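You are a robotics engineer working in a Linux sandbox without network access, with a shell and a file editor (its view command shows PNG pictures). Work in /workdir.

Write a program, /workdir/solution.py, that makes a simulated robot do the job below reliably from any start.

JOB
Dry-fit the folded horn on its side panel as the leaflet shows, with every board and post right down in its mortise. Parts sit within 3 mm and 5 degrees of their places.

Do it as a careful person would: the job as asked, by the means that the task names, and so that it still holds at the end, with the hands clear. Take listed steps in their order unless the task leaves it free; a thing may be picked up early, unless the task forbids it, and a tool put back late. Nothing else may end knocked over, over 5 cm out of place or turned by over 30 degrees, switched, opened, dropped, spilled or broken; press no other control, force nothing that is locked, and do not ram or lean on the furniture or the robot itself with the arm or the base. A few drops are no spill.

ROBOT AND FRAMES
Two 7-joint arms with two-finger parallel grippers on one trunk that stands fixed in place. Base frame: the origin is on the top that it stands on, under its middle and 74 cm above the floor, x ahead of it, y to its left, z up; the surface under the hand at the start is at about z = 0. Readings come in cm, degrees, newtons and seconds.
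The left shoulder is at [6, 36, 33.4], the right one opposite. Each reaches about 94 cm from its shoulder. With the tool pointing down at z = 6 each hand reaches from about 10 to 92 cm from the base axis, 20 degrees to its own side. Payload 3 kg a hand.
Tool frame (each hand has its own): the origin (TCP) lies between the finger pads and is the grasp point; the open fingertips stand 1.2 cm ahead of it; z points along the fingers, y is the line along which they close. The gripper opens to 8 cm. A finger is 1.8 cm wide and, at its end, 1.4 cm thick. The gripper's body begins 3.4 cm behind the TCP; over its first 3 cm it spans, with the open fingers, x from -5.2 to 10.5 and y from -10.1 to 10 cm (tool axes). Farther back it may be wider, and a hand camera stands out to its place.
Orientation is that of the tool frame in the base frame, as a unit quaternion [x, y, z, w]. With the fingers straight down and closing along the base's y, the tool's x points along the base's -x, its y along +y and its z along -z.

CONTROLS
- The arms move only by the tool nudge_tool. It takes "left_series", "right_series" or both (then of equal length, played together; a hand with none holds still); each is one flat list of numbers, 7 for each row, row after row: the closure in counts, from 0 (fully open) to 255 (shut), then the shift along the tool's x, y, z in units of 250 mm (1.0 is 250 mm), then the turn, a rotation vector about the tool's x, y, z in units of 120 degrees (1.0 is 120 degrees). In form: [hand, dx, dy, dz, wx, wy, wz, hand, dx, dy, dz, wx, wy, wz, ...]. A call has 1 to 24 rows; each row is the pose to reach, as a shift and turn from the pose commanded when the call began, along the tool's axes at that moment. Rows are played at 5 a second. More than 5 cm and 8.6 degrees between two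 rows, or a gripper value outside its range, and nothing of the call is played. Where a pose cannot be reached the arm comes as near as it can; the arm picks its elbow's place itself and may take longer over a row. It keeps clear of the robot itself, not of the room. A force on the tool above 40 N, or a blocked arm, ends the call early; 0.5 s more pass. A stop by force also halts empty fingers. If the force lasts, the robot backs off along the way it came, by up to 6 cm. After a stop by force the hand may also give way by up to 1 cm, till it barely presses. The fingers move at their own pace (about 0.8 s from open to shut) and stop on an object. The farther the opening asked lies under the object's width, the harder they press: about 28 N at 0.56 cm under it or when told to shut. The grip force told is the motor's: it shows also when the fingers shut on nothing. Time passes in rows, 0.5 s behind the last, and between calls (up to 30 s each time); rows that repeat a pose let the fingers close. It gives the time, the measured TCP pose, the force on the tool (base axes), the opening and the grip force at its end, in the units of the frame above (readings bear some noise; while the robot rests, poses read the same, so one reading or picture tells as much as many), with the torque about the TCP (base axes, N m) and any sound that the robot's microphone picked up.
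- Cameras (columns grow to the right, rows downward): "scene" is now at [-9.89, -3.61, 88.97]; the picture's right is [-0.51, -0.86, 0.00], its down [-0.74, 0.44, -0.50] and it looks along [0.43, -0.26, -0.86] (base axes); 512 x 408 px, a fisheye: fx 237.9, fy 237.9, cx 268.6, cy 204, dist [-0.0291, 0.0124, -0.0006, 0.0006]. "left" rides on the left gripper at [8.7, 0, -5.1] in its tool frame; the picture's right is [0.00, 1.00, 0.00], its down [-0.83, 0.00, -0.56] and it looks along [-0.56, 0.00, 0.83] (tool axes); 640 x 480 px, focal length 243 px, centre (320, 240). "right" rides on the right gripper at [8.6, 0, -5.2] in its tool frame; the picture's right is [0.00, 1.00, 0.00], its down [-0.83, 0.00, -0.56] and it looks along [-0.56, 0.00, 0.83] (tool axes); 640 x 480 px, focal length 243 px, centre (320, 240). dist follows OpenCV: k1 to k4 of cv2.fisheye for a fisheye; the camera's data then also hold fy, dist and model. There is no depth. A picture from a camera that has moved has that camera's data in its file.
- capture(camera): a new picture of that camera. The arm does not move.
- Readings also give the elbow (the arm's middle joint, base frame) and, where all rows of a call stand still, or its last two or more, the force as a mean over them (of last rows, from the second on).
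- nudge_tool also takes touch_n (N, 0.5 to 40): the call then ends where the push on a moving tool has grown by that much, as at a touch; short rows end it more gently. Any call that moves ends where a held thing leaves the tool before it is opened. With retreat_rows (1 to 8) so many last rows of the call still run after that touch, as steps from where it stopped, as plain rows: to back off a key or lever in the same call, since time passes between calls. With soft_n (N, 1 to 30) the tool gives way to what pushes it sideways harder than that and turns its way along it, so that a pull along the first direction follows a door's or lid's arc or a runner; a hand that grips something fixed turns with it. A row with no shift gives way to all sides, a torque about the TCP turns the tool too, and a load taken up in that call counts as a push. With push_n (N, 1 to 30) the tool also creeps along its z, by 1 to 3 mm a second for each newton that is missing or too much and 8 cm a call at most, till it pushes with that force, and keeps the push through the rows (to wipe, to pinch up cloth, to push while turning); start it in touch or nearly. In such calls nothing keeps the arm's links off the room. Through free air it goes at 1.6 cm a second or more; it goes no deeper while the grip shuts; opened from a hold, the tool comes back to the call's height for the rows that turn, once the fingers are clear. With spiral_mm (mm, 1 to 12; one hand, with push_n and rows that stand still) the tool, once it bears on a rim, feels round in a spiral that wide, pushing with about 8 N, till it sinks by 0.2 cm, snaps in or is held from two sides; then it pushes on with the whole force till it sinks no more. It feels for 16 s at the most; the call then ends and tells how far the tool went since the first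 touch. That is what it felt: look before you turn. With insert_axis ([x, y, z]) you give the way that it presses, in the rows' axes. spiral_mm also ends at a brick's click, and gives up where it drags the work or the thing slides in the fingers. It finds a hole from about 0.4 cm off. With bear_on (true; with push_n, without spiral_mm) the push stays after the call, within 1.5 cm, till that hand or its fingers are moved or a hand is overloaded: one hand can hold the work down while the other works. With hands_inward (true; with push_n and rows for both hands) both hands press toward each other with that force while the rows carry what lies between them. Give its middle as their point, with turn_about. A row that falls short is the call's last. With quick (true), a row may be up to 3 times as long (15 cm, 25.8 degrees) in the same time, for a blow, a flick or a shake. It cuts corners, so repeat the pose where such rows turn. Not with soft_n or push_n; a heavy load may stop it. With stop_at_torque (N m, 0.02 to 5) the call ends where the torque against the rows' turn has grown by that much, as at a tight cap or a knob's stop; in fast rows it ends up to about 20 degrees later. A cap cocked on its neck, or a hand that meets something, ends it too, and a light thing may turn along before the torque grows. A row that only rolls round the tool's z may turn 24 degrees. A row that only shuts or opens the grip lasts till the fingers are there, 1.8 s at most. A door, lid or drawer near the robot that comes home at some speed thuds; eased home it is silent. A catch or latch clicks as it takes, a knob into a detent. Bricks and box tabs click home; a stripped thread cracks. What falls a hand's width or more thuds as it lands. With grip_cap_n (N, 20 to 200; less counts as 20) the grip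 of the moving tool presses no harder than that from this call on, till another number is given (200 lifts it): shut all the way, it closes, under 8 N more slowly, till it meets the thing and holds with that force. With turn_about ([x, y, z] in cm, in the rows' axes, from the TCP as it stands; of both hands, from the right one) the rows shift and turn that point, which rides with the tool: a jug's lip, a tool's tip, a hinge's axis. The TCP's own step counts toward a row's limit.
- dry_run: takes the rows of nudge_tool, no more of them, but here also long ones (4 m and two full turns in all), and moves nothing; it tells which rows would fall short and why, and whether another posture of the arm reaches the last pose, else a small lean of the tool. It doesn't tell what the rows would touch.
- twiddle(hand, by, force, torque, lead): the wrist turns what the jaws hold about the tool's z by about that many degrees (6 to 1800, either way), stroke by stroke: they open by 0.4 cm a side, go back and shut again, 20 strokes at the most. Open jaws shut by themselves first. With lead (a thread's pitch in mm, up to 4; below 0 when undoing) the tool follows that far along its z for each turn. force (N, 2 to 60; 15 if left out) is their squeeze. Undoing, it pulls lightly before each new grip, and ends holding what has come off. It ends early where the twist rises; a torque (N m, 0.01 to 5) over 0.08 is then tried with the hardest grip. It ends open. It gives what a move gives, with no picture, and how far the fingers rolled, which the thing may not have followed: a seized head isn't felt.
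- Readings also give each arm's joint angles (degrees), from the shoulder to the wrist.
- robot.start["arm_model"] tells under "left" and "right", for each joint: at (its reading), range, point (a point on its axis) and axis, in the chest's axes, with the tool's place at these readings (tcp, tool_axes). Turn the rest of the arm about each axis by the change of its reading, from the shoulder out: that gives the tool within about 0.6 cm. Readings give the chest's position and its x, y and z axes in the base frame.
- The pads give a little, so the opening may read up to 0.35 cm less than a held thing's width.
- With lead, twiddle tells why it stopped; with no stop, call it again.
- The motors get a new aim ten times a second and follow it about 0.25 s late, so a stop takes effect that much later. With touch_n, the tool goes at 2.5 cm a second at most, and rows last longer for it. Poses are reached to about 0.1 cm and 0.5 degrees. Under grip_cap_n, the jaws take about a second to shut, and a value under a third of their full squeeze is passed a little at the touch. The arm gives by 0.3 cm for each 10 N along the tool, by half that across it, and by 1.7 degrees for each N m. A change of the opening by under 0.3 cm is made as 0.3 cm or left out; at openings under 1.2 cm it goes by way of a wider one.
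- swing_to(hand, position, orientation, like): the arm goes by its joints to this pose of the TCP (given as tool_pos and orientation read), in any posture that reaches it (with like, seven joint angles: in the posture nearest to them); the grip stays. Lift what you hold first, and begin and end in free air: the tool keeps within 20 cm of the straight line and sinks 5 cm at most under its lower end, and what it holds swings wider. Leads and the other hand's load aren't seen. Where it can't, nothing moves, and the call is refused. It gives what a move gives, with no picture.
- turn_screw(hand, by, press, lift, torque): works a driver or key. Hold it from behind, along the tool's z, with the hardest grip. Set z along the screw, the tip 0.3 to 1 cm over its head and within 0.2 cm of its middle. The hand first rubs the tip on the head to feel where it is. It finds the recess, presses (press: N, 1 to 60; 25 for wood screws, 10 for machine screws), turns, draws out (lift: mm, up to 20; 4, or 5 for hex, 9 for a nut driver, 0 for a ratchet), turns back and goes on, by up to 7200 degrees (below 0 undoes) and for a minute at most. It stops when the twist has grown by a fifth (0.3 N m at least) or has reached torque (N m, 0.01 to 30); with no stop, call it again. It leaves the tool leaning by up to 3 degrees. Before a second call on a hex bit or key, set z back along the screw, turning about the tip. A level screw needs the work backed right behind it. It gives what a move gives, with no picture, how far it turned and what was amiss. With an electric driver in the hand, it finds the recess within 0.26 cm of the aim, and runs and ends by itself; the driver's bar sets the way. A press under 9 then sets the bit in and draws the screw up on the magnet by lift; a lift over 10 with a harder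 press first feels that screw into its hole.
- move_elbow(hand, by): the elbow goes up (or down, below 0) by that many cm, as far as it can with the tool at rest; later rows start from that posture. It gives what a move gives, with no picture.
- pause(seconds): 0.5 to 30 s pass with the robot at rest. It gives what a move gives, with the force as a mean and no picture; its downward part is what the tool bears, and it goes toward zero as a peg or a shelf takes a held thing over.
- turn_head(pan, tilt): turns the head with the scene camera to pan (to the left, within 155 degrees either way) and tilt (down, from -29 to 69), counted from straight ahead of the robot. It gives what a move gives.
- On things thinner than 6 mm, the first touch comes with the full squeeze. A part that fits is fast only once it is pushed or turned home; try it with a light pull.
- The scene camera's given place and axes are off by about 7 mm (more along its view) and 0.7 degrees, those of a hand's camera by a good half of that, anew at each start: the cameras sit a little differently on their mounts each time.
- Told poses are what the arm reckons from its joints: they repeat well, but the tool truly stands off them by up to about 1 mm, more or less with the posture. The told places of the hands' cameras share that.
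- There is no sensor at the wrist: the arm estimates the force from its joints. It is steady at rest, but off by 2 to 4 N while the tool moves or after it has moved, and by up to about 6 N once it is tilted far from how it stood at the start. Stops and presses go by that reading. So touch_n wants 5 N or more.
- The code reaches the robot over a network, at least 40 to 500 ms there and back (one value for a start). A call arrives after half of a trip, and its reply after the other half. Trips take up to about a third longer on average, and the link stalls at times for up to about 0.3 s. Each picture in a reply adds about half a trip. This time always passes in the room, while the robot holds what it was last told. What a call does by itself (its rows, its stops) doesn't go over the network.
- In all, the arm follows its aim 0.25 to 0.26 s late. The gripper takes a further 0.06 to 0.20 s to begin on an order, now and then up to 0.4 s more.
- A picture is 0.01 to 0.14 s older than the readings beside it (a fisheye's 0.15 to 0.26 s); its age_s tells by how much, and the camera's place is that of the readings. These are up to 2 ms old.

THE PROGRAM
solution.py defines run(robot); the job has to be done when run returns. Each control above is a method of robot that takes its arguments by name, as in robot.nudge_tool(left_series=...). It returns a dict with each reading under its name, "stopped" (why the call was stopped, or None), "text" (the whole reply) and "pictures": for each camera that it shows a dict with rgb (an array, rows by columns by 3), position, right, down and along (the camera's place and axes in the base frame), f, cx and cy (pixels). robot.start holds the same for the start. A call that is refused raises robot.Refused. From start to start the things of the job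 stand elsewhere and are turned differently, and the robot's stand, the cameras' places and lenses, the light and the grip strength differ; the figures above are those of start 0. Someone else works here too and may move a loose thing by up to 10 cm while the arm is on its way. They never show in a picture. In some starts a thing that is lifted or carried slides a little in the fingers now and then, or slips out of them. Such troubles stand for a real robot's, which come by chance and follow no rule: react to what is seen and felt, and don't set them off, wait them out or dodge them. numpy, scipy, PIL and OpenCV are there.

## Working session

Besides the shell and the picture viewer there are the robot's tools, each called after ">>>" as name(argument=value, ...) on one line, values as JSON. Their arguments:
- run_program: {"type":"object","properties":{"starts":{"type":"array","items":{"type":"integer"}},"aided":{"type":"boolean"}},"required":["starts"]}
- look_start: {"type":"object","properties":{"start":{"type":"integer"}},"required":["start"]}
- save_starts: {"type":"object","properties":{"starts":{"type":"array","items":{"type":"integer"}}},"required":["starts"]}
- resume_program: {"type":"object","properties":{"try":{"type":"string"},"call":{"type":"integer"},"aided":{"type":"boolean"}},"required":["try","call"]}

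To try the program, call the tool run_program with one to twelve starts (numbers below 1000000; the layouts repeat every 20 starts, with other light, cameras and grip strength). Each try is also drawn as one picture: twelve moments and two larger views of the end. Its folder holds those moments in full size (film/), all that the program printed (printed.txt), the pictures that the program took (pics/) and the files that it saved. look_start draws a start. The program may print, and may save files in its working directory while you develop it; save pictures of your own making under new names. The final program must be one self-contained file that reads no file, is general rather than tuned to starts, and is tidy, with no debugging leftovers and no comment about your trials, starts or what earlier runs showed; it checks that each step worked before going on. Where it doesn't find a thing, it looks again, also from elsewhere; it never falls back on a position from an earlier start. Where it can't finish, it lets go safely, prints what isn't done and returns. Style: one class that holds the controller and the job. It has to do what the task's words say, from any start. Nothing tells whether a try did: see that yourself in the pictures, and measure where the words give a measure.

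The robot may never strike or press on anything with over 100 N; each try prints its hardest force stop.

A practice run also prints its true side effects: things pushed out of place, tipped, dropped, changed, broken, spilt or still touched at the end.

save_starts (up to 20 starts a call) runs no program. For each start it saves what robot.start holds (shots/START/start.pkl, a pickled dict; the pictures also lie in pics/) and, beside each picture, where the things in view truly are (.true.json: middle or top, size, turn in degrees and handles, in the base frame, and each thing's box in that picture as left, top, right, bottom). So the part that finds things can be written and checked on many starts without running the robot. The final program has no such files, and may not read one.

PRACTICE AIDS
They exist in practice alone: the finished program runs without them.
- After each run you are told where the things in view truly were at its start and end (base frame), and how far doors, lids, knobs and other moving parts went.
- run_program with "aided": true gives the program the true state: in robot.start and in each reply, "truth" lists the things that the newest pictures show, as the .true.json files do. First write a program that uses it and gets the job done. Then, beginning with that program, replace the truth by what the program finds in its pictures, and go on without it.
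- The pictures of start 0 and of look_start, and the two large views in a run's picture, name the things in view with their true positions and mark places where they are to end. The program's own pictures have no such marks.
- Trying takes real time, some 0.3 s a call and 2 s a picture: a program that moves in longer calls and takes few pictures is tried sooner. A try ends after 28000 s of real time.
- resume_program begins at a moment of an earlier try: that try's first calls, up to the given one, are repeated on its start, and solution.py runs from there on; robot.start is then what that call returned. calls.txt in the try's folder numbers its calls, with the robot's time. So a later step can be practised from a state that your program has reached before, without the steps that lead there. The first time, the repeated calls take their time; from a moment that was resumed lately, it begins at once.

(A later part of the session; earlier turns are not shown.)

```bash
cd /workdir; ls; ls dev runs; wc -l dev/*.py; cat dev/sol.py
```

```text
dev
pics
runs
shots
solution.py
start0
dev:
ba0.py
ba1.npy
ba1.py
exp1.py
exp2.py
exp3.py
exp4.py
flt.py
ik0.py
lib0.py
plan0.py
rp.py
sol.py
t_cal.py
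t_panel.py
t_plan.py
u.py
wall.py
wrap_aided.py

runs:
002_start1
003_start0
004_start0
005_start0
006_start0
007_start0
007_start2
008_start11
008_start15
008_start16
008_start2
008_start3
008_start4
008_start5
008_start7
   28 dev/ba0.py
   85 dev/ba1.py
   26 dev/exp1.py
   45 dev/exp2.py
   13 dev/exp3.py
   25 dev/exp4.py
   10 dev/flt.py
   35 dev/ik0.py
   42 dev/lib0.py
   36 dev/plan0.py
   21 dev/rp.py
  737 dev/sol.py
   26 dev/t_cal.py
   13 dev/t_panel.py
   16 dev/t_plan.py
   18 dev/u.py
   19 dev/wall.py
   86 dev/wrap_aided.py
 1281 total
"""Dry-fit the folded horn: set eight boards and two posts into the mortises of the side panel.

Lengths are in cm and angles in degrees; poses are 4 x 4 matrices. The panel's frame lies in the
middle of its top, x toward the spine's mortise. A part's frame lies in the middle of its foot,
x along the board (toward the baffle's opening) and z up.
"""
import itertools
from types import SimpleNamespace

import cv2
import numpy as np
from numpy.linalg import inv, norm
from scipy.optimize import least_squares
from scipy.spatial.transform import Rotation

PANEL_SIZE = (22.0, 30.0, 1.5)
HEIGHT, THICKNESS, TENON, SHOULDER = 8.7, 0.9, 0.6, 2.0
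POST_RADIUS, PIN_RADIUS = 0.9, 0.475
RACK_FLOOR = -0.9
LENGTHS = {"spine": 26.6, "long divider": 16.4, "medium divider": 14.0, "short divider": 11.5,
           "deflector": 7.6, "post": 0.0, "baffle": 18.0, "end board": 20.6}
# The leaflet's steps in their order: the part, its mortise on the panel (x, y, turn), and the
# side step (x, y) that keeps it off its neighbours on the way down.
STEPS = (
    ("spine", (9.85, 0.0, 90.0), (0.0, 0.0)),
    ("long divider", (-1.11, 5.95, 0.0), (0.0, 0.0)),
    ("medium divider", (2.26, 2.10, 5.0), (-0.7, 0.0)),
    ("short divider", (-3.52, -3.57, 5.0), (0.0, 0.0)),
    ("deflector", (6.10, -10.10, 45.0), (-0.7, 0.0)),
    ("post", (3.5, 9.9, 0.0), (0.0, 0.0)),
    ("post", (-5.5, -9.0, 0.0), (0.0, 0.0)),
    ("baffle", (-9.85, 4.32, 90.0), (-0.7, 0.0)),
    ("end board", (0.0, 13.85, 0.0), (0.0, 0.7)),
    ("end board", (0.0, -13.85, 0.0), (0.0, -0.7)),
)

HANDS = ("right", "left")
SQUARE = np.array([(-1, -1, 0), (1, -1, 0), (1, 1, 0), (-1, 1, 0)])
DOWN = np.diag([-1.0, 1.0, -1.0, 1.0])
GRIPPER = np.array([(0, -10, -3.4), (0, 10, -3.4), (10.5, 0, -3.4), (-5.2, 0, -3.4)])
PARK_AZIMUTH = {"right": 0.0, "left": 40.0}
PARK_RADIUS, PARK_HEIGHT = 40.0, {"right": 62.0, "left": 40.0}
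GRIP_DEPTH = 1.1
CARRY_HEIGHT = 19.5
FULL_OPENING = 8.0


class Unfinished(Exception):
    pass


def frame(x=0.0, y=0.0, z=0.0, yaw=0.0, pitch=0.0, roll=0.0):
    pose = np.eye(4)
    pose[:3, :3] = Rotation.from_euler("ZYX", [yaw, pitch, roll], degrees=True).as_matrix()
    pose[:3, 3] = x, y, z
    return pose


def numbers(pose):
    """The inverse of frame()."""
    return np.r_[pose[:3, 3], Rotation.from_matrix(pose[:3, :3]).as_euler("ZYX", degrees=True)]


def twist(pose):
    return np.r_[pose[:3, 3], Rotation.from_matrix(pose[:3, :3]).as_rotvec(degrees=True)]


def apply(pose, points):
    return np.asarray(points, float) @ pose[:3, :3].T + pose[:3, 3]


def raised(pose, by):
    return frame(z=by) @ pose


def at_height(pose, z):
    return raised(pose, z - pose[2, 3])


class HornFitter:
    def __init__(self, robot):
        self.robot = robot
        self.reading = robot.start
        self.aim = {hand: self.tool(hand) for hand in HANDS}
        self.opening = dict.fromkeys(HANDS, FULL_OPENING)
        self.parked = dict.fromkeys(HANDS, False)
        self.mount = {hand: inv(self.tool(hand)) @ self.told_pose(robot.start["pictures"][hand]) for hand in HANDS}
        self.panel = {}
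        self.parts, self.free_slots, self.step = [], [], 0
        self.arms = {}
        for hand in HANDS:
            model = robot.start["arm_model"][hand]
            chest = np.array(robot.start["chest position"])
            home = np.eye(4)
            home[:3, :3], home[:3, 3] = np.transpose(model["tool_axes"]), chest + model["tcp"]
            axes = np.array(model["axis"])
            self.arms[hand] = SimpleNamespace(
                at=np.array(model["at"]), limits=np.array(model["range"]), home=home,
                points=chest + model["point"], axes=axes / norm(axes, axis=1)[:, None],
                shoulder=(chest + model["point"][0])[:2], sense=np.sign(axes[0, 2]))

    # ---------------------------------------------------------------- reach

    def forward(self, hand, joints):
        """The tool's pose, and each joint's point and axis."""
        arm = self.arms[hand]
        turns = Rotation.from_rotvec(arm.axes * np.radians(joints - arm.at)[:, None]).as_matrix()
        chain, points, axes = np.eye(4), [], []
        for turn, point, axis in zip(turns, arm.points, arm.axes):
            points.append(apply(chain, point))
            axes.append(chain[:3, :3] @ axis)
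            link = np.eye(4)
            link[:3, :3], link[:3, 3] = turn, point - turn @ point
            chain = chain @ link
        return chain @ arm.home, np.array(points), np.array(axes)

    def polar(self, hand, position):
        dx, dy = position[:2] - self.arms[hand].shoulder
        return np.hypot(dx, dy), np.degrees(np.arctan2(dy, dx))

    def wrist_roll(self, hand, pose):
        """About where the last joint stands at this pose."""
        arm = self.arms[hand]
        roll = arm.sense * (self.polar(hand, pose[:3, 3])[1] - numbers(pose @ DOWN)[3])
        low = arm.limits[6].mean() - 180
        return (roll - low) % 360 + low

    def reachable(self, hand, pose):
        """Whether the arm gets there with its elbow up, tucked in and clear of its limits."""
        if any(norm(apply(pose, GRIPPER)[:, :2] - arm.shoulder, axis=1).min() < 13 for arm in self.arms.values()):
            return False
        arm = self.arms[hand]
        roll = self.wrist_roll(hand, pose)
        joints = np.array([arm.sense * self.polar(hand, pose[:3, 3])[1], 0, 0, 140, 0, 40, roll])
        free = [0, 1, 3, 4, 5, 6]
        for _ in range(25):
            tool, points, axes = self.forward(hand, joints)
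            turn = Rotation.from_matrix(pose[:3, :3] @ tool[:3, :3].T).as_rotvec()
            error = np.r_[pose[:3, 3] - tool[:3, 3], 30 * turn]
            if norm(error) < 0.03:
                break
            jacobian = np.c_[np.cross(axes, tool[:3, 3] - points), 30 * axes].T[:, free]
            step = np.degrees(np.linalg.solve(jacobian.T @ jacobian + 0.5 * np.eye(6), jacobian.T @ error))
            joints[free] += step * min(1, 20 / np.abs(step).max())
        else:
            return False
        low, high = arm.limits[6]
        return bool(42 < joints[3] < arm.limits[3, 1] - 2.5 and joints[5] > 8 and abs(joints[4]) < 100
                    and low + 8 < min(roll, joints[6]) and max(roll, joints[6]) < high - 8
                    and abs(points[2, 1]) < abs(arm.shoulder[1]) + 9)

    def route(self, hand, start, goal, load=None):
        """Poses from start to goal that keep off the shoulder and the leaflet, and turn the way the wrist can.

        load holds the corners of a carried part, in the tool's frame.
        """
        arm = self.arms[hand]
        a, b = numbers(start @ DOWN), numbers(goal @ DOWN)
        a[3], b[3] = self.wrist_roll(hand, start), self.wrist_roll(hand, goal)
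        nearest = min(self.polar(hand, a)[0], self.polar(hand, b)[0]), max(self.polar(hand, a)[0], self.polar(hand, b)[0])
        outline = GRIPPER if load is None else np.vstack([GRIPPER, load])
        count = 1 + int(max(norm(b[:3] - a[:3]) / 2, np.abs(b[3:] - a[3:]).max() / 4))
        poses = []
        for share in np.arange(1, count) / count:
            now = a + (b - a) * share
            radius, azimuth = self.polar(hand, now)
            wanted = min(nearest[0] + 12 * min(share, 1 - share), nearest[1], 36.0)
            now[:2] = arm.shoulder + (now[:2] - arm.shoulder) * max(1, wanted / radius)
            now[3] = azimuth - arm.sense * now[3]
            pose = frame(*now) @ DOWN
            if hand in self.panel:
                panel = self.panel[hand]
                corners = apply(inv(panel) @ pose, outline)
                excess = (corners[:, 0] - 13.5 - 0.5 * corners[:, 2]).max()
                pose[:3, 3] -= panel[:3, 0] * np.clip(excess, 0, 40 * min(share, 1 - share))
            poses.append(pose)
        return poses + [goal]

    # ---------------------------------------------------------------- motion

    def tool(self, hand):
        pose = np.eye(4)
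        pose[:3, :3] = Rotation.from_quat(self.reading[hand + "_orientation"]).as_matrix()
        pose[:3, 3] = self.reading[hand + "_tool_pos"]
        return pose

    def width(self, hand):
        return self.reading[hand + "_width"]

    def move(self, hand, poses, step=4.0, rest=1, **options):
        """Take the tool through the poses at `step` cm a row; tell whether it got there unhindered."""
        knots = [self.aim[hand]] + list(poses)
        legs = [twist(inv(a) @ b) for a, b in zip(knots, knots[1:])]
        ends = np.cumsum([0] + [max(norm(leg[:3]) / step, norm(leg[3:]) / 7.5, 1e-6) for leg in legs])
        rows = []
        for mark in np.linspace(0, ends[-1], int(np.ceil(ends[-1])) + 1)[1:]:
            index = min(np.searchsorted(ends, mark), len(legs)) - 1
            part = legs[index] * (mark - ends[index]) / (ends[index + 1] - ends[index])
            shift = frame(*part[:3])
            shift[:3, :3] = Rotation.from_rotvec(part[3:], degrees=True).as_matrix()
            rows.append(knots[index] @ shift)
        return self.play(hand, rows + [knots[-1]] * rest, **options)

    def play(self, hand, rows, **options):
        closure = round(255 * (1 - self.opening[hand] / FULL_OPENING))
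        for first in range(0, len(rows), 23):
            batch = rows[first:first + 23]
            series = []
            for row in batch:
                change = twist(inv(self.aim[hand]) @ row)
                series += [closure, *(change[:3] / 25).tolist(), *(change[3:] / 120).tolist()]
            self.reading = self.robot.nudge_tool(**{hand + "_series": series}, **options)
            self.aim[hand] = batch[-1]
            if self.reading["stopped"] or "out of reach" in self.reading["text"]:
                self.aim[hand] = self.tool(hand)
                return False
        return True

    def grip(self, hand, opening):
        self.opening[hand] = opening
        self.play(hand, [self.aim[hand]] * 3)

    def travel(self, hand, goal, height=0.0, load=None):
        """Go up to `height`, across and down to the goal."""
        start = self.aim[hand]
        over_start, over_goal = (at_height(pose, max(height, pose[2, 3])) for pose in (start, goal))
        return self.move(hand, [over_start] + self.route(hand, over_start, over_goal, load) + [goal])

    def park_pose(self, hand, z):
        azimuth = PARK_AZIMUTH[hand]
        return frame(*self.arms[hand].shoulder, z, azimuth) @ frame(PARK_RADIUS) @ DOWN

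    def park(self, hand):
        if not self.parked[hand]:
            low = self.park_pose(hand, 34.0)
            start = at_height(self.aim[hand], max(self.aim[hand][2, 3], 22.0 if hand in self.panel else 34.0))
            self.move(hand, [start] + self.route(hand, start, low) + [self.park_pose(hand, PARK_HEIGHT[hand])], rest=0)
            self.parked[hand] = True

    def engage(self, hand):
        """Give this hand the bench to itself."""
        self.park(HANDS[hand == HANDS[0]])
        if self.parked[hand]:
            self.move(hand, [self.park_pose(hand, 34.0)], rest=0)
            self.parked[hand] = False

    # ---------------------------------------------------------------- pictures

    def look(self, hand):
        return self.view_of(hand, self.robot.capture(camera=hand)["pictures"][hand])

    @staticmethod
    def told_pose(picture):
        pose = np.eye(4)
        axes = np.transpose([picture[key] for key in ("right", "down", "along")])
        pose[:3, :3], pose[:3, 3] = Rotation.from_matrix(axes).as_matrix(), picture["position"]
        return pose

    def view_of(self, hand, picture):
        tool = self.tool(hand)
        image = cv2.GaussianBlur(np.asarray(picture["rgb"], np.float32), (0, 0), 0.6)
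        return SimpleNamespace(image=image, f=picture["f"], centre=np.array([picture["cx"], picture["cy"]]),
                               tool=tool, camera=tool @ self.mount[hand], gap=self.width(hand) / 2)

    @staticmethod
    def project(view, camera, points):
        local = (points - camera[:3, 3]) @ camera[:3, :3]
        return view.centre + view.f * local[..., :2] / np.maximum(local[..., 2:], 1e-3)

    @staticmethod
    def blocked(eye, points, boxes):
        """Which points lie behind one of the boxes (low corner, high corner), seen from the eye."""
        rays = points - eye
        rays = np.where(np.abs(rays) < 1e-9, 1e-9, rays)
        hidden = np.zeros(points.shape[:-1], bool)
        for low, high in boxes:
            a, b = (np.array(low) - eye) / rays, (np.array(high) - eye) / rays
            enter, leave = np.minimum(a, b).max(-1), np.maximum(a, b).min(-1)
            hidden |= (enter < leave) & (enter < 1) & (leave > 0)
        return hidden

    def in_sight(self, view, camera, points, border=4):
        """Which points fall inside the picture and are not behind the gripper."""
        pixels = self.project(view, camera, points)
        size = np.array(view.image.shape[1::-1])
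        inside = ((pixels > border) & (pixels < size - 1 - border)).all(-1)
        mount, gap = inv(view.tool) @ view.camera, view.gap
        boxes = [((-2.4, -10.5, -12), (2.4, 10.5, -3.7))]
        for near, far, low, high in ((gap + 0.06, gap + 1.7, -1.2, 1.35), (gap + 0.5, gap + 3.3, -4.5, -0.3)):
            boxes += [((-1.15, near, low), (1.15, far, high)), ((-1.15, -far, low), (1.15, -near, high))]
        return inside & ~self.blocked(mount[:3, 3], apply(mount @ inv(camera), points), boxes)

    def flatten(self, view, plane, half, pitch):
        """The picture as it falls on a plane, `half` cm to each side at `pitch` cm a pixel, and where it is valid."""
        xs, ys = (np.arange(-reach, reach + pitch / 2, pitch) for reach in half)
        points = np.stack([*np.meshgrid(xs, ys), np.zeros((len(ys), len(xs)))], -1)
        camera = inv(plane) @ view.camera
        pixels = self.project(view, camera, points).astype(np.float32)
        image = cv2.remap(view.image, pixels, None, cv2.INTER_LINEAR, borderMode=cv2.BORDER_REPLICATE)
        return image, self.in_sight(view, camera, points)

    def trace(self, view, camera, edges, reach):
        """Find the model's edges in the picture, up to `reach` pixels from where they are expected.

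        A row of edges is a point, the edge's direction and, where known, the way from light to dark.
        """
< truncated lines 370-533 >
...          views.append(view)
                    cameras.append(camera)
        if len(views) < 3 or not self.solve_mount(hand, views, cameras):
            raise Unfinished(f"the {hand} camera did not get a good look at the mortises")

    def camera_over_panel(self, view, rough):
        """The camera's pose in the panel's frame, from one close picture."""
        _, panel = self.match_panel(view, rough, 4, (-1.5, 0.0, 1.5), np.arange(-2.5, 2.6, 0.5), 0.2)
        camera = inv(panel) @ view.camera
        change, share = self.fit([view], lambda p: [frame(*p) @ camera], self.panel_edges, (0.5,) * 3 + (1,) * 3, (6, 4, 2))
        return frame(*change) @ camera if share > 0.5 else None

    def solve_mount(self, hand, views, cameras):
        rough = self.panel[hand]

        def predicted(p):
            return [inv(rough @ frame(*p[6:])) @ view.camera @ frame(*p[:6]) for view in views]

        def mismatch(p):
            return np.concatenate([twist(inv(a) @ b) * (1, 1, 1, 0.3, 0.3, 0.3) for a, b in zip(predicted(p), cameras)])

        start = least_squares(mismatch, np.zeros(10), loss="soft_l1", f_scale=0.1).x
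        p, share = self.fit(views, predicted, self.panel_edges, (1.0,) * 10, (3, 2), start)
        self.mount[hand], self.panel[hand] = self.mount[hand] @ frame(*p[:6]), rough @ frame(*p[6:])
        self.note("calibration", hand, p[:6], numbers(self.panel[hand]), share, len(views))
        return share > 0.5

    def note(self, *items):
        pass

    # ---------------------------------------------------------------- the parts

    @staticmethod
    def solids(name, margin):
        """Boxes that fill a part, grown by the margin."""
        if name == "post":
            body, tenon = np.full(2, POST_RADIUS * 0.72), np.full(2, PIN_RADIUS * 0.72)
        else:
            body = np.array([LENGTHS[name], THICKNESS]) / 2
            tenon = body - (SHOULDER, 0)
        return [(np.r_[-half, low] - margin, np.r_[half, HEIGHT - low] + margin) for half, low in ((body, TENON), (tenon, 0))]

    def part_edges(self, name, eye, others=()):
        """A part's edges that show from the eye; others holds (name, pose in this part's frame) of what may hide them."""
        shoulder = HEIGHT - TENON
        if name == "post":
            bearing = np.arctan2(eye[1], eye[0]) + np.array([-1, 1]) * np.arccos(min(1, POST_RADIUS / norm(eye[:2])))
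            flanks = POST_RADIUS * np.c_[np.cos(bearing), np.sin(bearing)]
            foot = self.circle(0, 0, TENON, POST_RADIUS, 48)
            edges = [self.circle(0, 0, HEIGHT - 0.03, PIN_RADIUS, 24), self.circle(0, 0, shoulder - 0.02, POST_RADIUS, 48),
                     foot[foot[:, :2] @ eye[:2] > POST_RADIUS ** 2]]
            if norm(eye[:2]) > 2 * POST_RADIUS:
                edges += [self.line((*flank, TENON), (*flank, shoulder), 0.2) for flank in flanks]
        else:
            end, side, edges = LENGTHS[name] / 2, THICKNESS / 2, []
            step = end - SHOULDER
            for y in (-side, side):
                edges.append(self.line((-step, y, HEIGHT - 0.04), (step, y, HEIGHT - 0.04), 0.25))
            for way in (-1, 1):
                edges += [self.line((way * step, y, shoulder - 0.04), (way * end, y, shoulder - 0.04), 0.25) for y in (-side, side)]
                edges += [self.line((way * x, -side, z), (way * x, side, z), 0.06) for x, z in ((step, HEIGHT - 0.02), (end, shoulder - 0.02))]
                edges += [self.line((way * end, y, TENON), (way * end, y, shoulder), 0.4) for y in (-side, side)
                          if (way * eye[0] > end) != (eye[1] / y > 1)]
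        edges = np.vstack(edges)
        hidden = self.blocked(eye, edges[:, :3], self.solids(name, -0.06))
        for other, pose in others:
            hidden |= self.blocked(apply(inv(pose), eye), apply(inv(pose), edges[:, :3]), self.solids(other, 0.1))
        return edges[~hidden]

    def locate(self, part, views, hand, spread=(0.3, 0.3, 0.05, 1.0), reaches=(5, 3, 2)):
        """A standing part's pose by its edges in these views, and the share of them that was found."""
        others = [(other.name, inv(part.pose) @ other.pose) for other in self.parts
                  if other is not part and norm(other.pose[:2, 3] - part.pose[:2, 3]) < 18]

        def cameras(p):
            return [inv(self.panel[hand] @ part.pose @ frame(*p)) @ view.camera for view in views]

        change, share = self.fit(views, cameras, lambda eye: self.part_edges(part.name, eye, others), spread, reaches)
        return part.pose @ frame(*change), share

    def inspect(self, part, hand, grasp):
        """Look at a standing part from over its grasp, with both its ends in the picture."""
        tool = self.panel[hand] @ part.pose @ grasp
        pose = at_height(tool, CARRY_HEIGHT)
        for tilt in (25, 20, 15, 10):
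            tilted = at_height(self.panel[hand] @ part.pose @ self.grasp_pose(numbers(grasp @ DOWN)[3], 0, tilt), CARRY_HEIGHT)
            if self.reachable(hand, tilted):
                pose = tilted
                break
        self.travel(hand, pose)
        return self.locate(part, [self.look(hand)], hand)

    def hold(self, part, hand, expected):
        """How a carried part sits in the tool's frame, and the share of its edges that was found."""
        view = self.look(hand)
        pinch = frame(*inv(expected)[:3, 3])

        def slid(p):
            return expected @ pinch @ frame(*p) @ inv(pinch)

        change, share = self.fit([view], lambda p: [inv(view.tool @ slid(p)) @ view.camera],
                                 lambda eye: self.part_edges(part.name, eye), (0.3, 0.05, 0.3, 0.3, 2.0), (8, 5, 3, 2))
        self.note("hold", change, share)
        return view, slid(change), share

    # ---------------------------------------------------------------- planning

    @staticmethod
    def grasp_pose(turn, offset, tilt):
        """The tool in a part's frame: `offset` from the middle toward the camera's side, which `tilt` raises."""
        headroom = apply(frame(pitch=tilt) @ DOWN, GRIPPER)[:, 2].min()
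        return frame(z=HEIGHT - min(GRIP_DEPTH, headroom - 0.25), yaw=turn) @ frame(-offset, pitch=tilt) @ DOWN

    @staticmethod
    def corners(name):
        half = max(LENGTHS[name] / 2, POST_RADIUS)
        return np.array([(x, 0, z) for x in np.linspace(-half, half, 5) for z in (0, HEIGHT)])

    def fingers_clear(self, tool, name, others):
        """Whether the opened fingers, at this pose in the panel's frame, stay off the other parts."""
        half = self.clearance(name) / 2 + 1.7
        points = apply(tool, [(x, y, z) for x in (-1.2, -0.4, 0.4, 1.2) for y in np.linspace(-half, half, 13) for z in (-0.8, 1.2)])
        for other in others:
            local = np.abs(apply(inv(other.pose), points)[:, :2])
            size = (LENGTHS[other.name] / 2, THICKNESS / 2) if other.name != "post" else (POST_RADIUS, POST_RADIUS)
            if (local < np.array(size) + 0.1).all(1).any():
                return False
        return True

    @staticmethod
    def clearance(name):
        """The opening with which the fingers come and go."""
        return 3.0 if name == "post" else 2.0

    def plans(self, part, source, target):
        """Ways to carry a part from source to target (panel frame), the most comfortable first."""
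        name = part.name
        if name == "post":
            turns, flips, offsets = range(0, 360, 30), range(0, 360, 30), (0,)
        else:
            turns, flips = (0, 180), (0,) if name == "baffle" and target[2, 3] > RACK_FLOOR + 0.15 else (0, 180)
            offsets = [s for s in np.arange(-4, 4.1, 0.5) if abs(s) <= LENGTHS[name] / 2 - SHOULDER + 0.25]
        options = []
        for hand, turn, flip, offset, tilt in itertools.product(HANDS, turns, flips, offsets, (0, 10, 15, 20, 25)):
            grasp, seat = self.grasp_pose(turn, offset, tilt), target @ frame(yaw=flip)
            ends = [self.panel[hand] @ pose @ grasp for pose in (source, seat)]
            radii = [self.polar(hand, pose[:3, 3])[0] for pose in ends]
            if min(radii) < 27.5 - 0.25 * tilt or max(radii) > 81:
                continue
            rolls = [self.wrist_roll(hand, pose) for pose in ends]
            cost = (tilt / 6 + abs(offset) * (0.4 + LENGTHS[name] / 25) + (abs(rolls[0]) + abs(rolls[1])) / 150
                    + max(0, max(radii) - 72) / 4 + 0.5 * self.parked[hand])
            options.append(SimpleNamespace(hand=hand, grasp=grasp, seat=seat, ends=ends, cost=cost, how=(turn, flip, offset, tilt)))
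        others = [other for other in self.parts if other is not part]
        for plan in sorted(options, key=lambda option: option.cost):
            hand = plan.hand
            if not all(self.fingers_clear(pose @ plan.grasp, name, others) for pose in (source, plan.seat)):
                continue
            lifted = [at_height(pose, CARRY_HEIGHT) for pose in plan.ends]
            if not all(self.reachable(hand, pose) for pose in plan.ends + lifted):
                continue
            load = apply(inv(plan.grasp), self.corners(name))
            path = self.route(hand, *lifted, load)
            swept = np.vstack([apply(pose, load)[:, :2] for pose in path])
            if (all(norm(swept - arm.shoulder, axis=1).min() > 12 for arm in self.arms.values())
                    and all(self.reachable(hand, pose) for pose in path[::4])):
                yield plan

    def itinerary(self, name, target):
        """The part to take for this step, and the moves that get it to its mortise."""
        waiting = [part for part in self.parts if part.name == name and not part.seated]
        twins = [self.seat_pose(place) for other, place, _ in STEPS[self.step + 1:] if other == name]
        choices = []
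        for part in waiting:
            plan = next(self.plans(part, part.pose, target), None)
            if plan:
                rest = [next(self.plans(twin, twin.pose, seat), None)
                        for twin, seat in zip([twin for twin in waiting if twin is not part], twins)]
                choices.append((plan.cost + sum(other.cost if other else 20 for other in rest), part, [plan]))
        for part, slot in itertools.product([] if choices else waiting, self.free_slots):
            if (slot.name == "post") == (name == "post") and LENGTHS[slot.name] >= LENGTHS[name]:
                for first in itertools.islice(self.plans(part, part.pose, slot.pose), 4):
                    second = next(self.plans(part, first.seat, target), None)
                    if second:
                        choices.append((first.cost + second.cost, part, [first, second]))
        if not choices:
            raise Unfinished(f"neither arm can take the {name} to its mortise")
        return min(choices, key=lambda choice: choice[0])[1:]

    @staticmethod
    def seat_pose(place):
        return frame(place[0], place[1], -TENON, place[2])

    # ---------------------------------------------------------------- handling

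    def pick(self, part, plan):
        """Take a part out of its slot; returns its pose in the tool's frame."""
        hand = plan.hand
        self.engage(hand)
        self.opening[hand] = self.clearance(part.name)
        pose, share = self.inspect(part, hand, plan.grasp)
        self.note("inspect", part.name, plan.hand, plan.how, numbers(inv(part.pose) @ pose), share)
        if share < 0.4:
            raise Unfinished(f"the {part.name} is not where it stood")
        part.pose = at_height(pose, part.pose[2, 3])
        tool = self.panel[hand] @ part.pose @ plan.grasp
        self.move(hand, [raised(tool, 6.0), raised(tool, 3.0)])
        if not self.move(hand, [tool], step=1.0, touch_n=10):
            raise Unfinished(f"the fingers met something beside the {part.name}")
        self.grip(hand, 0.0)
        self.note("grip", self.width(hand), twist(inv(tool) @ self.tool(hand)))
        view, held, _ = self.hold(part, hand, inv(plan.grasp))
        seen = inv(view.tool) @ self.panel[hand] @ part.pose
        by_edges, by_place = numbers(plan.grasp @ held), numbers(plan.grasp @ seen)
        self.note("held", by_edges, by_place)
        held = inv(plan.grasp) @ frame(by_place[0], by_edges[1], 0, by_edges[3] * (part.name != "post"), by_place[4])
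        self.move(hand, [raised(tool, 1.5)], step=0.5, rest=0)
        self.move(hand, [at_height(tool, CARRY_HEIGHT)], step=2.5, rest=0)
        return held

    def place(self, part, plan, held, side):
        hand = plan.hand
        seat = self.panel[hand] @ plan.seat
        aside = frame(*self.panel[hand][:3, :2] @ side)
        tool = seat @ inv(held)
        self.travel(hand, at_height(aside @ tool, CARRY_HEIGHT), load=apply(held, self.corners(part.name)))
        self.note("over", self.width(hand))
        self.hold(part, hand, held)
        self.move(hand, [raised(aside @ tool, 1.5), raised(tool, 1.0)], step=2.0, rest=2, touch_n=12)
        self.hold(part, hand, held)
        for shift in (0.0, 0.15, -0.15, 0.3, -0.3):
            tool = seat @ frame(shift) @ inv(held)
            self.move(hand, [raised(tool, 1.0), raised(tool, 0.8)], step=0.3)
            lag = numbers(inv(seat @ frame(shift)) @ self.tool(hand) @ held)
            tool = seat @ frame(shift - lag[0], -lag[1], 0, -lag[3]) @ inv(held)
            self.move(hand, [raised(tool, 0.75)])
            self.note("lag", lag, numbers(inv(seat @ frame(shift)) @ self.tool(hand) @ held))
            self.move(hand, [raised(tool, -0.05)], step=0.15, rest=2)
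            lag = numbers(inv(seat) @ self.tool(hand) @ held)
            self.note("insert", shift, lag, self.reading[hand + "_wrist_force"], self.reading[hand + "_moment"])
            if lag[2] < 0.2:
                break
            self.hold(part, hand, held)
            self.move(hand, [raised(tool, 1.0)], step=0.3)
        self.move(hand, [raised(tool, -0.25)], step=0.15, rest=2)
        self.note("press", numbers(inv(seat) @ self.tool(hand) @ held), self.reading[hand + "_wrist_force"])
        self.hold(part, hand, held)
        self.move(hand, [tool])
        self.grip(hand, self.clearance(part.name))
        self.move(hand, [raised(tool, 3.0)], step=1.0, rest=0)
        part.pose = plan.seat
        pose, share = self.inspect(part, hand, plan.grasp)
        self.note("after", numbers(inv(part.pose) @ pose), share)

    def run(self):
        rough = self.find_panel()
        for hand in HANDS[::-1] if self.parked[HANDS[0]] else HANDS:
            self.calibrate(hand, rough)
            self.survey(hand)
        for self.step, (name, place, side) in enumerate(STEPS):
            part, plans = self.itinerary(name, self.seat_pose(place))
            for plan in plans:
                slot = SimpleNamespace(name=name, pose=part.pose)
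                self.place(part, plan, self.pick(part, plan), side if plan is plans[-1] else (0.0, 0.0))
                self.free_slots.append(slot)
            part.seated = True
        for hand in HANDS:
            self.park(hand)
```

```bash
cd /workdir; cat dev/wrap_aided.py; cat dev/rp.py; cat dev/flt.py; cat dev/t_plan.py; cat dev/u.py
```

```text
import pickle, time
np.set_printoptions(suppress=True, precision=3, linewidth=200)
TRUE = {"spine board": "spine", "deflector board": "deflector", "baffle board": "baffle", "beech brace post": "post"}


class Practice(HornFitter):
    def __init__(self, robot):
        self.log, self.count, self.truth = [], 0, {}
        super().__init__(robot)

    def note(self, *items):
        print(f"[{self.reading['t']:.0f}s #{self.count}]", *[round(float(i), 3) if isinstance(i, (float, np.floating)) else i for i in items])

    def play(self, hand, rows, **options):
        done = super().play(hand, rows, **options)
        if not done:
            self.note("STOP", hand, self.reading["stopped"], [l for l in self.reading["text"].split("\n") if not l.startswith(("left_", "right_", "chest", "head"))])
        if self.reading.get("sound"):
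            self.note("SOUND", self.reading["sound"])
        return done

    def look(self, hand):
        reply = self.robot.capture(camera=hand)
        picture = reply["pictures"][hand]
        self.last_truth = reply.get("truth", [])
        self.count += 1
        self.log.append(dict(hand=hand, picture={k: v for k, v in picture.items() if k != "rgb"}, width=self.width(hand), truth=self.last_truth,
                             mount=self.mount[hand], panel=self.panel.get(hand), step=self.step, by=__import__("sys")._getframe(1).f_code.co_name,
                             parts=[(p.name, p.pose, p.seated) for p in self.parts], aim=self.aim[hand], tool=self.tool(hand)))
        return self.view_of(hand, picture)

    def hold(self, part, hand, expected):
        out = super().hold(part, hand, expected)
        want = self.tool(hand) @ expected @ frame(z=HEIGHT / 2)
        near = [t for t in self.last_truth if TRUE.get(t["name"], t["name"]) == part.name]
        if near:
            t = min(near, key=lambda t: norm(t["centre"] - want[:3, 3]))
            off = apply(inv(want), t["centre"])
            self.note("   truth", off.round(2), t["tilt"], "SLIP" if norm(off) > 0.25 or t["tilt"] else "")
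        else:
            self.note("   truth GONE")
        return out

    def survey(self, hand):
        side = np.sign(self.arms[hand].shoulder[1] - self.panel[hand][1, 3])
        for x, y, z, yaw, tilt in ((2, 28, 25, 0, 25), (4, 21, 22, 0, 25), (0, 34, 22, 0, 15)):
            pose = self.viewpoint(hand, x, side * y, z, yaw, tilt)
            self.note("survey", hand, None if pose is None else numbers(inv(self.panel[hand]) @ pose @ DOWN))
            if pose is not None and self.travel(hand, pose):
                self.look(hand)
                for t in self.last_truth:
                    self.truth[(t["name"], round(t["centre"][1]))] = t
        if len(self.panel) == 2:
            panel = [t for t in self.truth.values() if t["name"] == "mortised side panel"][0]["centre"]
            for t in self.truth.values():
                name = TRUE.get(t["name"], t["name"])
                if name in LENGTHS:
                    self.parts.append(SimpleNamespace(name=name, seated=False, pose=frame(t["centre"][0] - panel[0], t["centre"][1] - panel[1], RACK_FLOOR, 180 * (name == "baffle"))))
            self.note("parts", len(self.parts))

    def itinerary(self, name, target):
        part, plans = super().itinerary(name, target)
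        if name == "baffle":
            hand = plans[0].hand
            self.engage(hand)
            self.opening[hand] = FULL_OPENING
            x, y = part.pose[:2, 3]
            for yaw in (-90, -60, -30):
                pose = self.viewpoint(hand, x, y + 5, 17, yaw, 0)
                if pose is not None and self.travel(hand, pose):
                    self.look(hand)
                    break
        return part, plans


def run(robot):
    job = Practice(robot)
    try:
        job.run()
    except Exception:
        import traceback
        print(traceback.format_exc())
    finally:
        pickle.dump(dict(log=job.log, start={k: v for k, v in robot.start.items() if k != "pictures"}, mount=job.mount, panel=job.panel), open("log.pkl", "wb"))
import pickle,glob,os,numpy as np,cv2
from PIL import Image
from sol import *
from u import save,mont
np.set_printoptions(suppress=True,precision=3,linewidth=200)
class Run:
    def __init__(s,name,cls=None):
        s.dir='/workdir/runs/'+name; d=pickle.load(open(s.dir+'/log.pkl','rb')); s.d=d; s.log=[None]+d['log']
        s.files=[None]+sorted((f for f in glob.glob(s.dir+'/pics/*.png') if not os.path.basename(f).startswith('000')),key=lambda f:int(os.path.basename(f).split('_')[0]))
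        st=dict(d['start']); st['pictures']=pickle.load(open('/workdir/shots/0/start.pkl','rb'))['pictures']
        class R: start=st
        class J(cls or HornFitter):
            def note(self,*a):
                if s.verbose: print(*a)
        s.verbose=True
        s.j=J(R); s.j.mount=dict(d['mount']); s.j.panel=dict(d['panel'])
    def rgb(s,k): return np.array(Image.open(s.files[k]).convert('RGB'))
    def view(s,k):
        e=s.log[k]; j=s.j; j.reading=dict(j.reading); j.reading[e['hand']+'_width']=e['width']; j.reading[e['hand']+'_tool_pos']=e['tool'][:3,3]; j.reading[e['hand']+'_orientation']=Rotation.from_matrix(e['tool'][:3,:3]).as_quat()
        j.parts=[SimpleNamespace(name=n,pose=p,seated=a) for n,p,a in e['parts']]; j.step=e['step']
        return j.view_of(e['hand'],dict(e['picture'],rgb=s.rgb(k)))
import sys,re
for r in sys.argv[2:]:
    L=open(f'/workdir/runs/{r}/printed.txt').read().split('\n'); print('==',r); n=0; last=''
    for l in L:
        if 'inspect' in l: last=l
        bad='STOP' in l or 'SLIP' in l or 'GONE' in l or 'SOUND' in l or ('insert' in l and 'insert 0.0' not in l)
        if bad:
            if last: print(last[:70]); last=''
            print('   ',re.sub(r"\['t: [\d.]+', ",'',l).replace('out of reach, approached as far as the arm can','OOR')[:150]); n+=1
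            if n>=int(sys.argv[1]): break
import pickle,sys,time,itertools
from sol import *
np.set_printoptions(suppress=True,precision=2,linewidth=160)
class R: start=pickle.load(open('/workdir/shots/0/start.pkl','rb'))
RACK=[('spine',0,33.4,0),('long divider',0,26.2,0),('medium divider',0,-26.2,0),('short divider',-5,-22.6,0),('deflector',-5,22.6,0),('post',7,22.6,0),('post',7,-22.6,0),('baffle',0,-29.8,180),('end board',0,29.8,0),('end board',0,-33.4,0)]
if __name__=='__main__':
  for P in itertools.product((29,34,39),(-27,-22,-17,-12,-7)):
    t=time.time(); j=HornFitter(R); j.panel={h:frame(*P,1.5) for h in HANDS}; j.parked={'right':False,'left':True}
    j.parts=[SimpleNamespace(name=n,pose=frame(x,y,RACK_FLOOR,a),seated=False) for n,x,y,a in RACK]; j.free_slots=[]; out=[]
    for j.step,(name,place,side) in enumerate(STEPS):
        try: part,plans=j.itinerary(name,j.seat_pose(place))
        except Unfinished as e: out.append('NONE'); continue
        j.free_slots.append(SimpleNamespace(name=name,pose=part.pose)); part.pose=plans[-1].seat; part.seated=True
        j.parked={h:h!=plans[-1].hand for h in HANDS}
        out.append(name[:3]+':'+'+'.join(p.hand[0].upper()+'%d,%d'%p.how[:2]+(f's{p.how[2]:g}' if p.how[2] else '')+(f't{p.how[3]}' if p.how[3] else '') for p in plans))
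    print(P,' '.join(out),round(time.time()-t),flush=True)
import pickle,numpy as np,cv2
from PIL import Image
def load(run,name):
    return pickle.load(open(f'/workdir/runs/{run}/{name}.pkl','rb'))
def proj(c,P):
    d=np.asarray(P,float)-c['position']
    z=d@c['along']
    return np.stack([c['cx']+c['f']*(d@c['right'])/z,c['cy']+c['f']*(d@c['down'])/z],-1)
def plane(c,o,eu,ev,nu,nv,res):
    u,v=np.meshgrid(np.arange(nu)*res,np.arange(nv)*res)
    P=np.array(o,float)+u[...,None]*np.array(eu,float)+v[...,None]*np.array(ev,float)
    q=proj(c,P).astype(np.float32)
    return cv2.remap(c['rgb'],q[...,0],q[...,1],cv2.INTER_CUBIC)
def save(a,n): Image.fromarray(np.ascontiguousarray(a)).save('/workdir/pics/'+n+'.png')
def mont(ims,nc):
    ims=list(ims)
    while len(ims)%nc: ims.append(np.zeros_like(ims[0]))
    return np.vstack([np.hstack(ims[i:i+nc]) for i in range(0,len(ims),nc)])
```

```bash
cd /workdir; sed -n 252,425p dev/sol.py
```

```text
    @staticmethod
    def told_pose(picture):
        pose = np.eye(4)
        axes = np.transpose([picture[key] for key in ("right", "down", "along")])
        pose[:3, :3], pose[:3, 3] = Rotation.from_matrix(axes).as_matrix(), picture["position"]
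        return pose

    def view_of(self, hand, picture):
        tool = self.tool(hand)
        image = cv2.GaussianBlur(np.asarray(picture["rgb"], np.float32), (0, 0), 0.6)
        return SimpleNamespace(image=image, f=picture["f"], centre=np.array([picture["cx"], picture["cy"]]),
                               tool=tool, camera=tool @ self.mount[hand], gap=self.width(hand) / 2)

    @staticmethod
    def project(view, camera, points):
        local = (points - camera[:3, 3]) @ camera[:3, :3]
        return view.centre + view.f * local[..., :2] / np.maximum(local[..., 2:], 1e-3)

    @staticmethod
    def blocked(eye, points, boxes):
        """Which points lie behind one of the boxes (low corner, high corner), seen from the eye."""
        rays = points - eye
        rays = np.where(np.abs(rays) < 1e-9, 1e-9, rays)
        hidden = np.zeros(points.shape[:-1], bool)
        for low, high in boxes:
            a, b = (np.array(low) - eye) / rays, (np.array(high) - eye) / rays
            enter, leave = np.minimum(a, b).max(-1), np.maximum(a, b).min(-1)
            hidden |= (enter < leave) & (enter < 1) & (leave > 0)
        return hidden

    def in_sight(self, view, camera, points, border=4):
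        """Which points fall inside the picture and are not behind the gripper."""
        pixels = self.project(view, camera, points)
        size = np.array(view.image.shape[1::-1])
        inside = ((pixels > border) & (pixels < size - 1 - border)).all(-1)
        mount, gap = inv(view.tool) @ view.camera, view.gap
        boxes = [((-2.4, -10.5, -12), (2.4, 10.5, -3.7))]
        for near, far, low, high in ((gap + 0.06, gap + 1.7, -1.2, 1.35), (gap + 0.5, gap + 3.3, -4.5, -0.3)):
            boxes += [((-1.15, near, low), (1.15, far, high)), ((-1.15, -far, low), (1.15, -near, high))]
        return inside & ~self.blocked(mount[:3, 3], apply(mount @ inv(camera), points), boxes)

    def flatten(self, view, plane, half, pitch):
        """The picture as it falls on a plane, `half` cm to each side at `pitch` cm a pixel, and where it is valid."""
        xs, ys = (np.arange(-reach, reach + pitch / 2, pitch) for reach in half)
        points = np.stack([*np.meshgrid(xs, ys), np.zeros((len(ys), len(xs)))], -1)
        camera = inv(plane) @ view.camera
        pixels = self.project(view, camera, points).astype(np.float32)
        image = cv2.remap(view.image, pixels, None, cv2.INTER_LINEAR, borderMode=cv2.BORDER_REPLICATE)
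        return image, self.in_sight(view, camera, points)

    def trace(self, view, camera, edges, reach):
        """Find the model's edges in the picture, up to `reach` pixels from where they are expected.

        A row of edges is a point, the edge's direction and, where known, the way from light to dark.
        """
        edges = edges[self.in_sight(view, camera, edges[:, :3])]
        points = edges[:, :3]
        if not len(points):
            return points, points[:, :2], points[:, :2], np.zeros(0, bool)
        pixels = self.project(view, camera, points)
        along = self.project(view, camera, points + 0.01 * edges[:, 3:6]) - pixels
        along /= np.maximum(norm(along, axis=1), 1e-9)[:, None]
        across = along[:, ::-1] * (1, -1)
        darkward = np.sign(((self.project(view, camera, points + 0.01 * edges[:, 6:]) - pixels) * across).sum(1))
        offsets = np.arange(-reach - 1, reach + 1.01, 0.5)
        samples = pixels[:, None] + across[:, None] * offsets[:, None]
        profile = sum(cv2.remap(view.image, (samples + side * along[:, None]).astype(np.float32), None,
                                cv2.INTER_CUBIC, borderMode=cv2.BORDER_REPLICATE) for side in (-1, 0, 1)) / 3
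        slope = profile[:, 2:] - profile[:, :-2]
        score = np.where(darkward[:, None] == 0, norm(slope, axis=2) / np.sqrt(3), -darkward[:, None] * slope.mean(2))
        index = np.arange(len(points))
        best = 1 + (score[:, 1:-1] * np.exp(-0.25 * (offsets[2:-2] / reach) ** 2)).argmax(1)
        before, peak, after = (score[index, best + k] for k in (-1, 0, 1))
        shift = offsets[best + 1] + 0.25 * np.clip((before - after) / np.minimum(before - 2 * peak + after, -1e-6), -1, 1)
        found = (peak >= before) & (peak >= after) & (peak > 1.5 + 0.02 * profile.mean((1, 2)))
        return points, pixels + across * shift[:, None], across, found

    def fit(self, views, cameras, model, spread, reaches, start=None):
        """Adjust parameters till the model's edges lie on the pictures' edges.

        cameras(parameters) gives each view's camera in the model's frame, model(eye) the edges seen from
        there, and spread how far each parameter may plausibly be from zero. Returns the parameters and the
        share of the edges that was found in place.
        """
        spread = np.array(spread, float)
        scaled = np.zeros(len(spread)) if start is None else start / spread

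        def misses(scaled):
            return [((self.project(view, camera, points) - pixels) * across).sum(1)[found]
                    for view, camera, (points, pixels, across, found) in zip(views, cameras(scaled * spread), traces)]

        def residuals(scaled):
            errors = np.concatenate(misses(scaled)) / softness
            return np.r_[np.sign(errors) * np.sqrt(np.log1p(errors ** 2)), scaled]

        for reach in reaches:
            softness = max(0.4, reach / 5)
            traces = [self.trace(view, camera, model(camera[:3, 3]), reach)
                      for view, camera in zip(views, cameras(scaled * spread))]
            scaled = least_squares(residuals, scaled, method="lm", max_nfev=15 * len(spread)).x
        expected = sum(len(trace[0]) for trace in traces)
        return scaled * spread, (np.abs(np.concatenate(misses(scaled))) < 0.8).sum() / max(expected, 40)

    @staticmethod
    def line(a, b, spacing, darkward=(0, 0, 0), inset=0.15):
        a, b = np.array(a, float), np.array(b, float)
        length = norm(b - a)
        shares = np.linspace(inset / length, 1 - inset / length, max(3, int(length / spacing)))
        return np.c_[a + shares[:, None] * (b - a), np.tile(np.r_[(b - a) / length, darkward], (len(shares), 1))]

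    @staticmethod
    def circle(x, y, z, radius, count, darkward=0):
        angles = np.arange(count) * 2 * np.pi / count
        outward = np.c_[np.cos(angles), np.sin(angles), 0 * angles]
        return np.c_[(x, y, z) + radius * outward, np.cross((0, 0, 1), outward), darkward * outward]

    # ---------------------------------------------------------------- the panel

    @staticmethod
    def mortise_corners(name, place, slack=0.025):
        half = LENGTHS[name] / 2 - SHOULDER + slack, THICKNESS / 2 + slack, 0
        return apply(frame(*place[:2], 0, place[2]), SQUARE * half)

    def panel_edges(self, eye):
        """Where each mortise's lit chamfer meets its wall, the foot of that wall, and the panel's outline."""
        rims = []
        for name, place, _ in STEPS:
            if name == "post":
                rims.append(self.circle(*place[:2], 0, PIN_RADIUS + 0.02, 12, -1))
                continue
            corners = self.mortise_corners(name, place, 0.02)
            for a, b in zip(corners, np.roll(corners, -1, 0)):
                rims.append(self.line(a, b, 0.4, np.cross((0, 0, 1), (b - a) / norm(b - a)), 0.25))
        rims = np.vstack(rims)
        rims[:, 2] = -0.08
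        sight = eye - rims[:, :3]
        facing = (sight * rims[:, 6:]).sum(1) / sight[:, 2]
        feet = rims[(facing > 0.012 * eye[2] + 0.15) & (facing < 1.0)]
        feet[:, 2], feet[:, 6:] = -0.58, -feet[:, 6:]
        corners = SQUARE * PANEL_SIZE / 2
        outline = [self.line(a, b, 0.5, inset=3.5) for a, b in zip(corners, np.roll(corners, -1, 0))
                   if np.cross(b - a, eye - a)[2] > 0]
        return np.vstack([rims[facing > -0.6], feet] + outline)

    def match_panel(self, view, guess, reach, turns, lifts=(0.0,), pitch=0.25):
        """The pose near the guess at which the panel best fits the picture's red patch and dark lines, and how well."""
        half = int(20 / pitch)

        def drawing(outlines, turn):
            canvas = np.zeros((2 * half + 1, 2 * half + 1), np.uint8)
            for corners in outlines:
                pixels = apply(frame(yaw=turn), corners)[:, :2] / pitch + half
                cv2.fillConvexPoly(canvas, np.round(pixels * 16).astype(np.int32), 255, cv2.LINE_AA, 4)
            return cv2.GaussianBlur(canvas.astype(np.float32), (0, 0), 0.25 / pitch)

        mortises = [self.mortise_corners(name, place) for name, place, _ in STEPS if name != "post"]
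        patterns = {turn: (drawing(mortises, turn), drawing([SQUARE * PANEL_SIZE / 2], turn)) for turn in turns}
        best = -1.0, guess
        for lift in lifts:
            plane = guess @ frame(z=lift)
            image, valid = self.flatten(view, plane, (reach + half * pitch,) * 2, pitch)
            image = np.log(image + 8)
            size = 2 * int(1.0 / pitch) + 1
            dark = cv2.morphologyEx(image.mean(2), cv2.MORPH_BLACKHAT, np.ones((size, size), np.uint8))
            dark = np.clip(dark, 0, 0.4) * valid
            dark -= cv2.GaussianBlur(dark, (0, 0), 1.5 / pitch)
            red = image[..., 0] - image[..., 1]
            red = np.clip(red - np.median(red[valid]), -0.03, 0.2) * valid
            grain = np.random.default_rng(0).normal(0, 0.01, dark.shape)
            for turn, pair in patterns.items():
                scores = sum(cv2.matchTemplate(np.float32(cue + grain), pattern, cv2.TM_CCOEFF_NORMED)
                             for cue, pattern in zip((dark, red), pair))
                _, score, _, (column, row) = cv2.minMaxLoc(scores)
                if score > best[0]:
```

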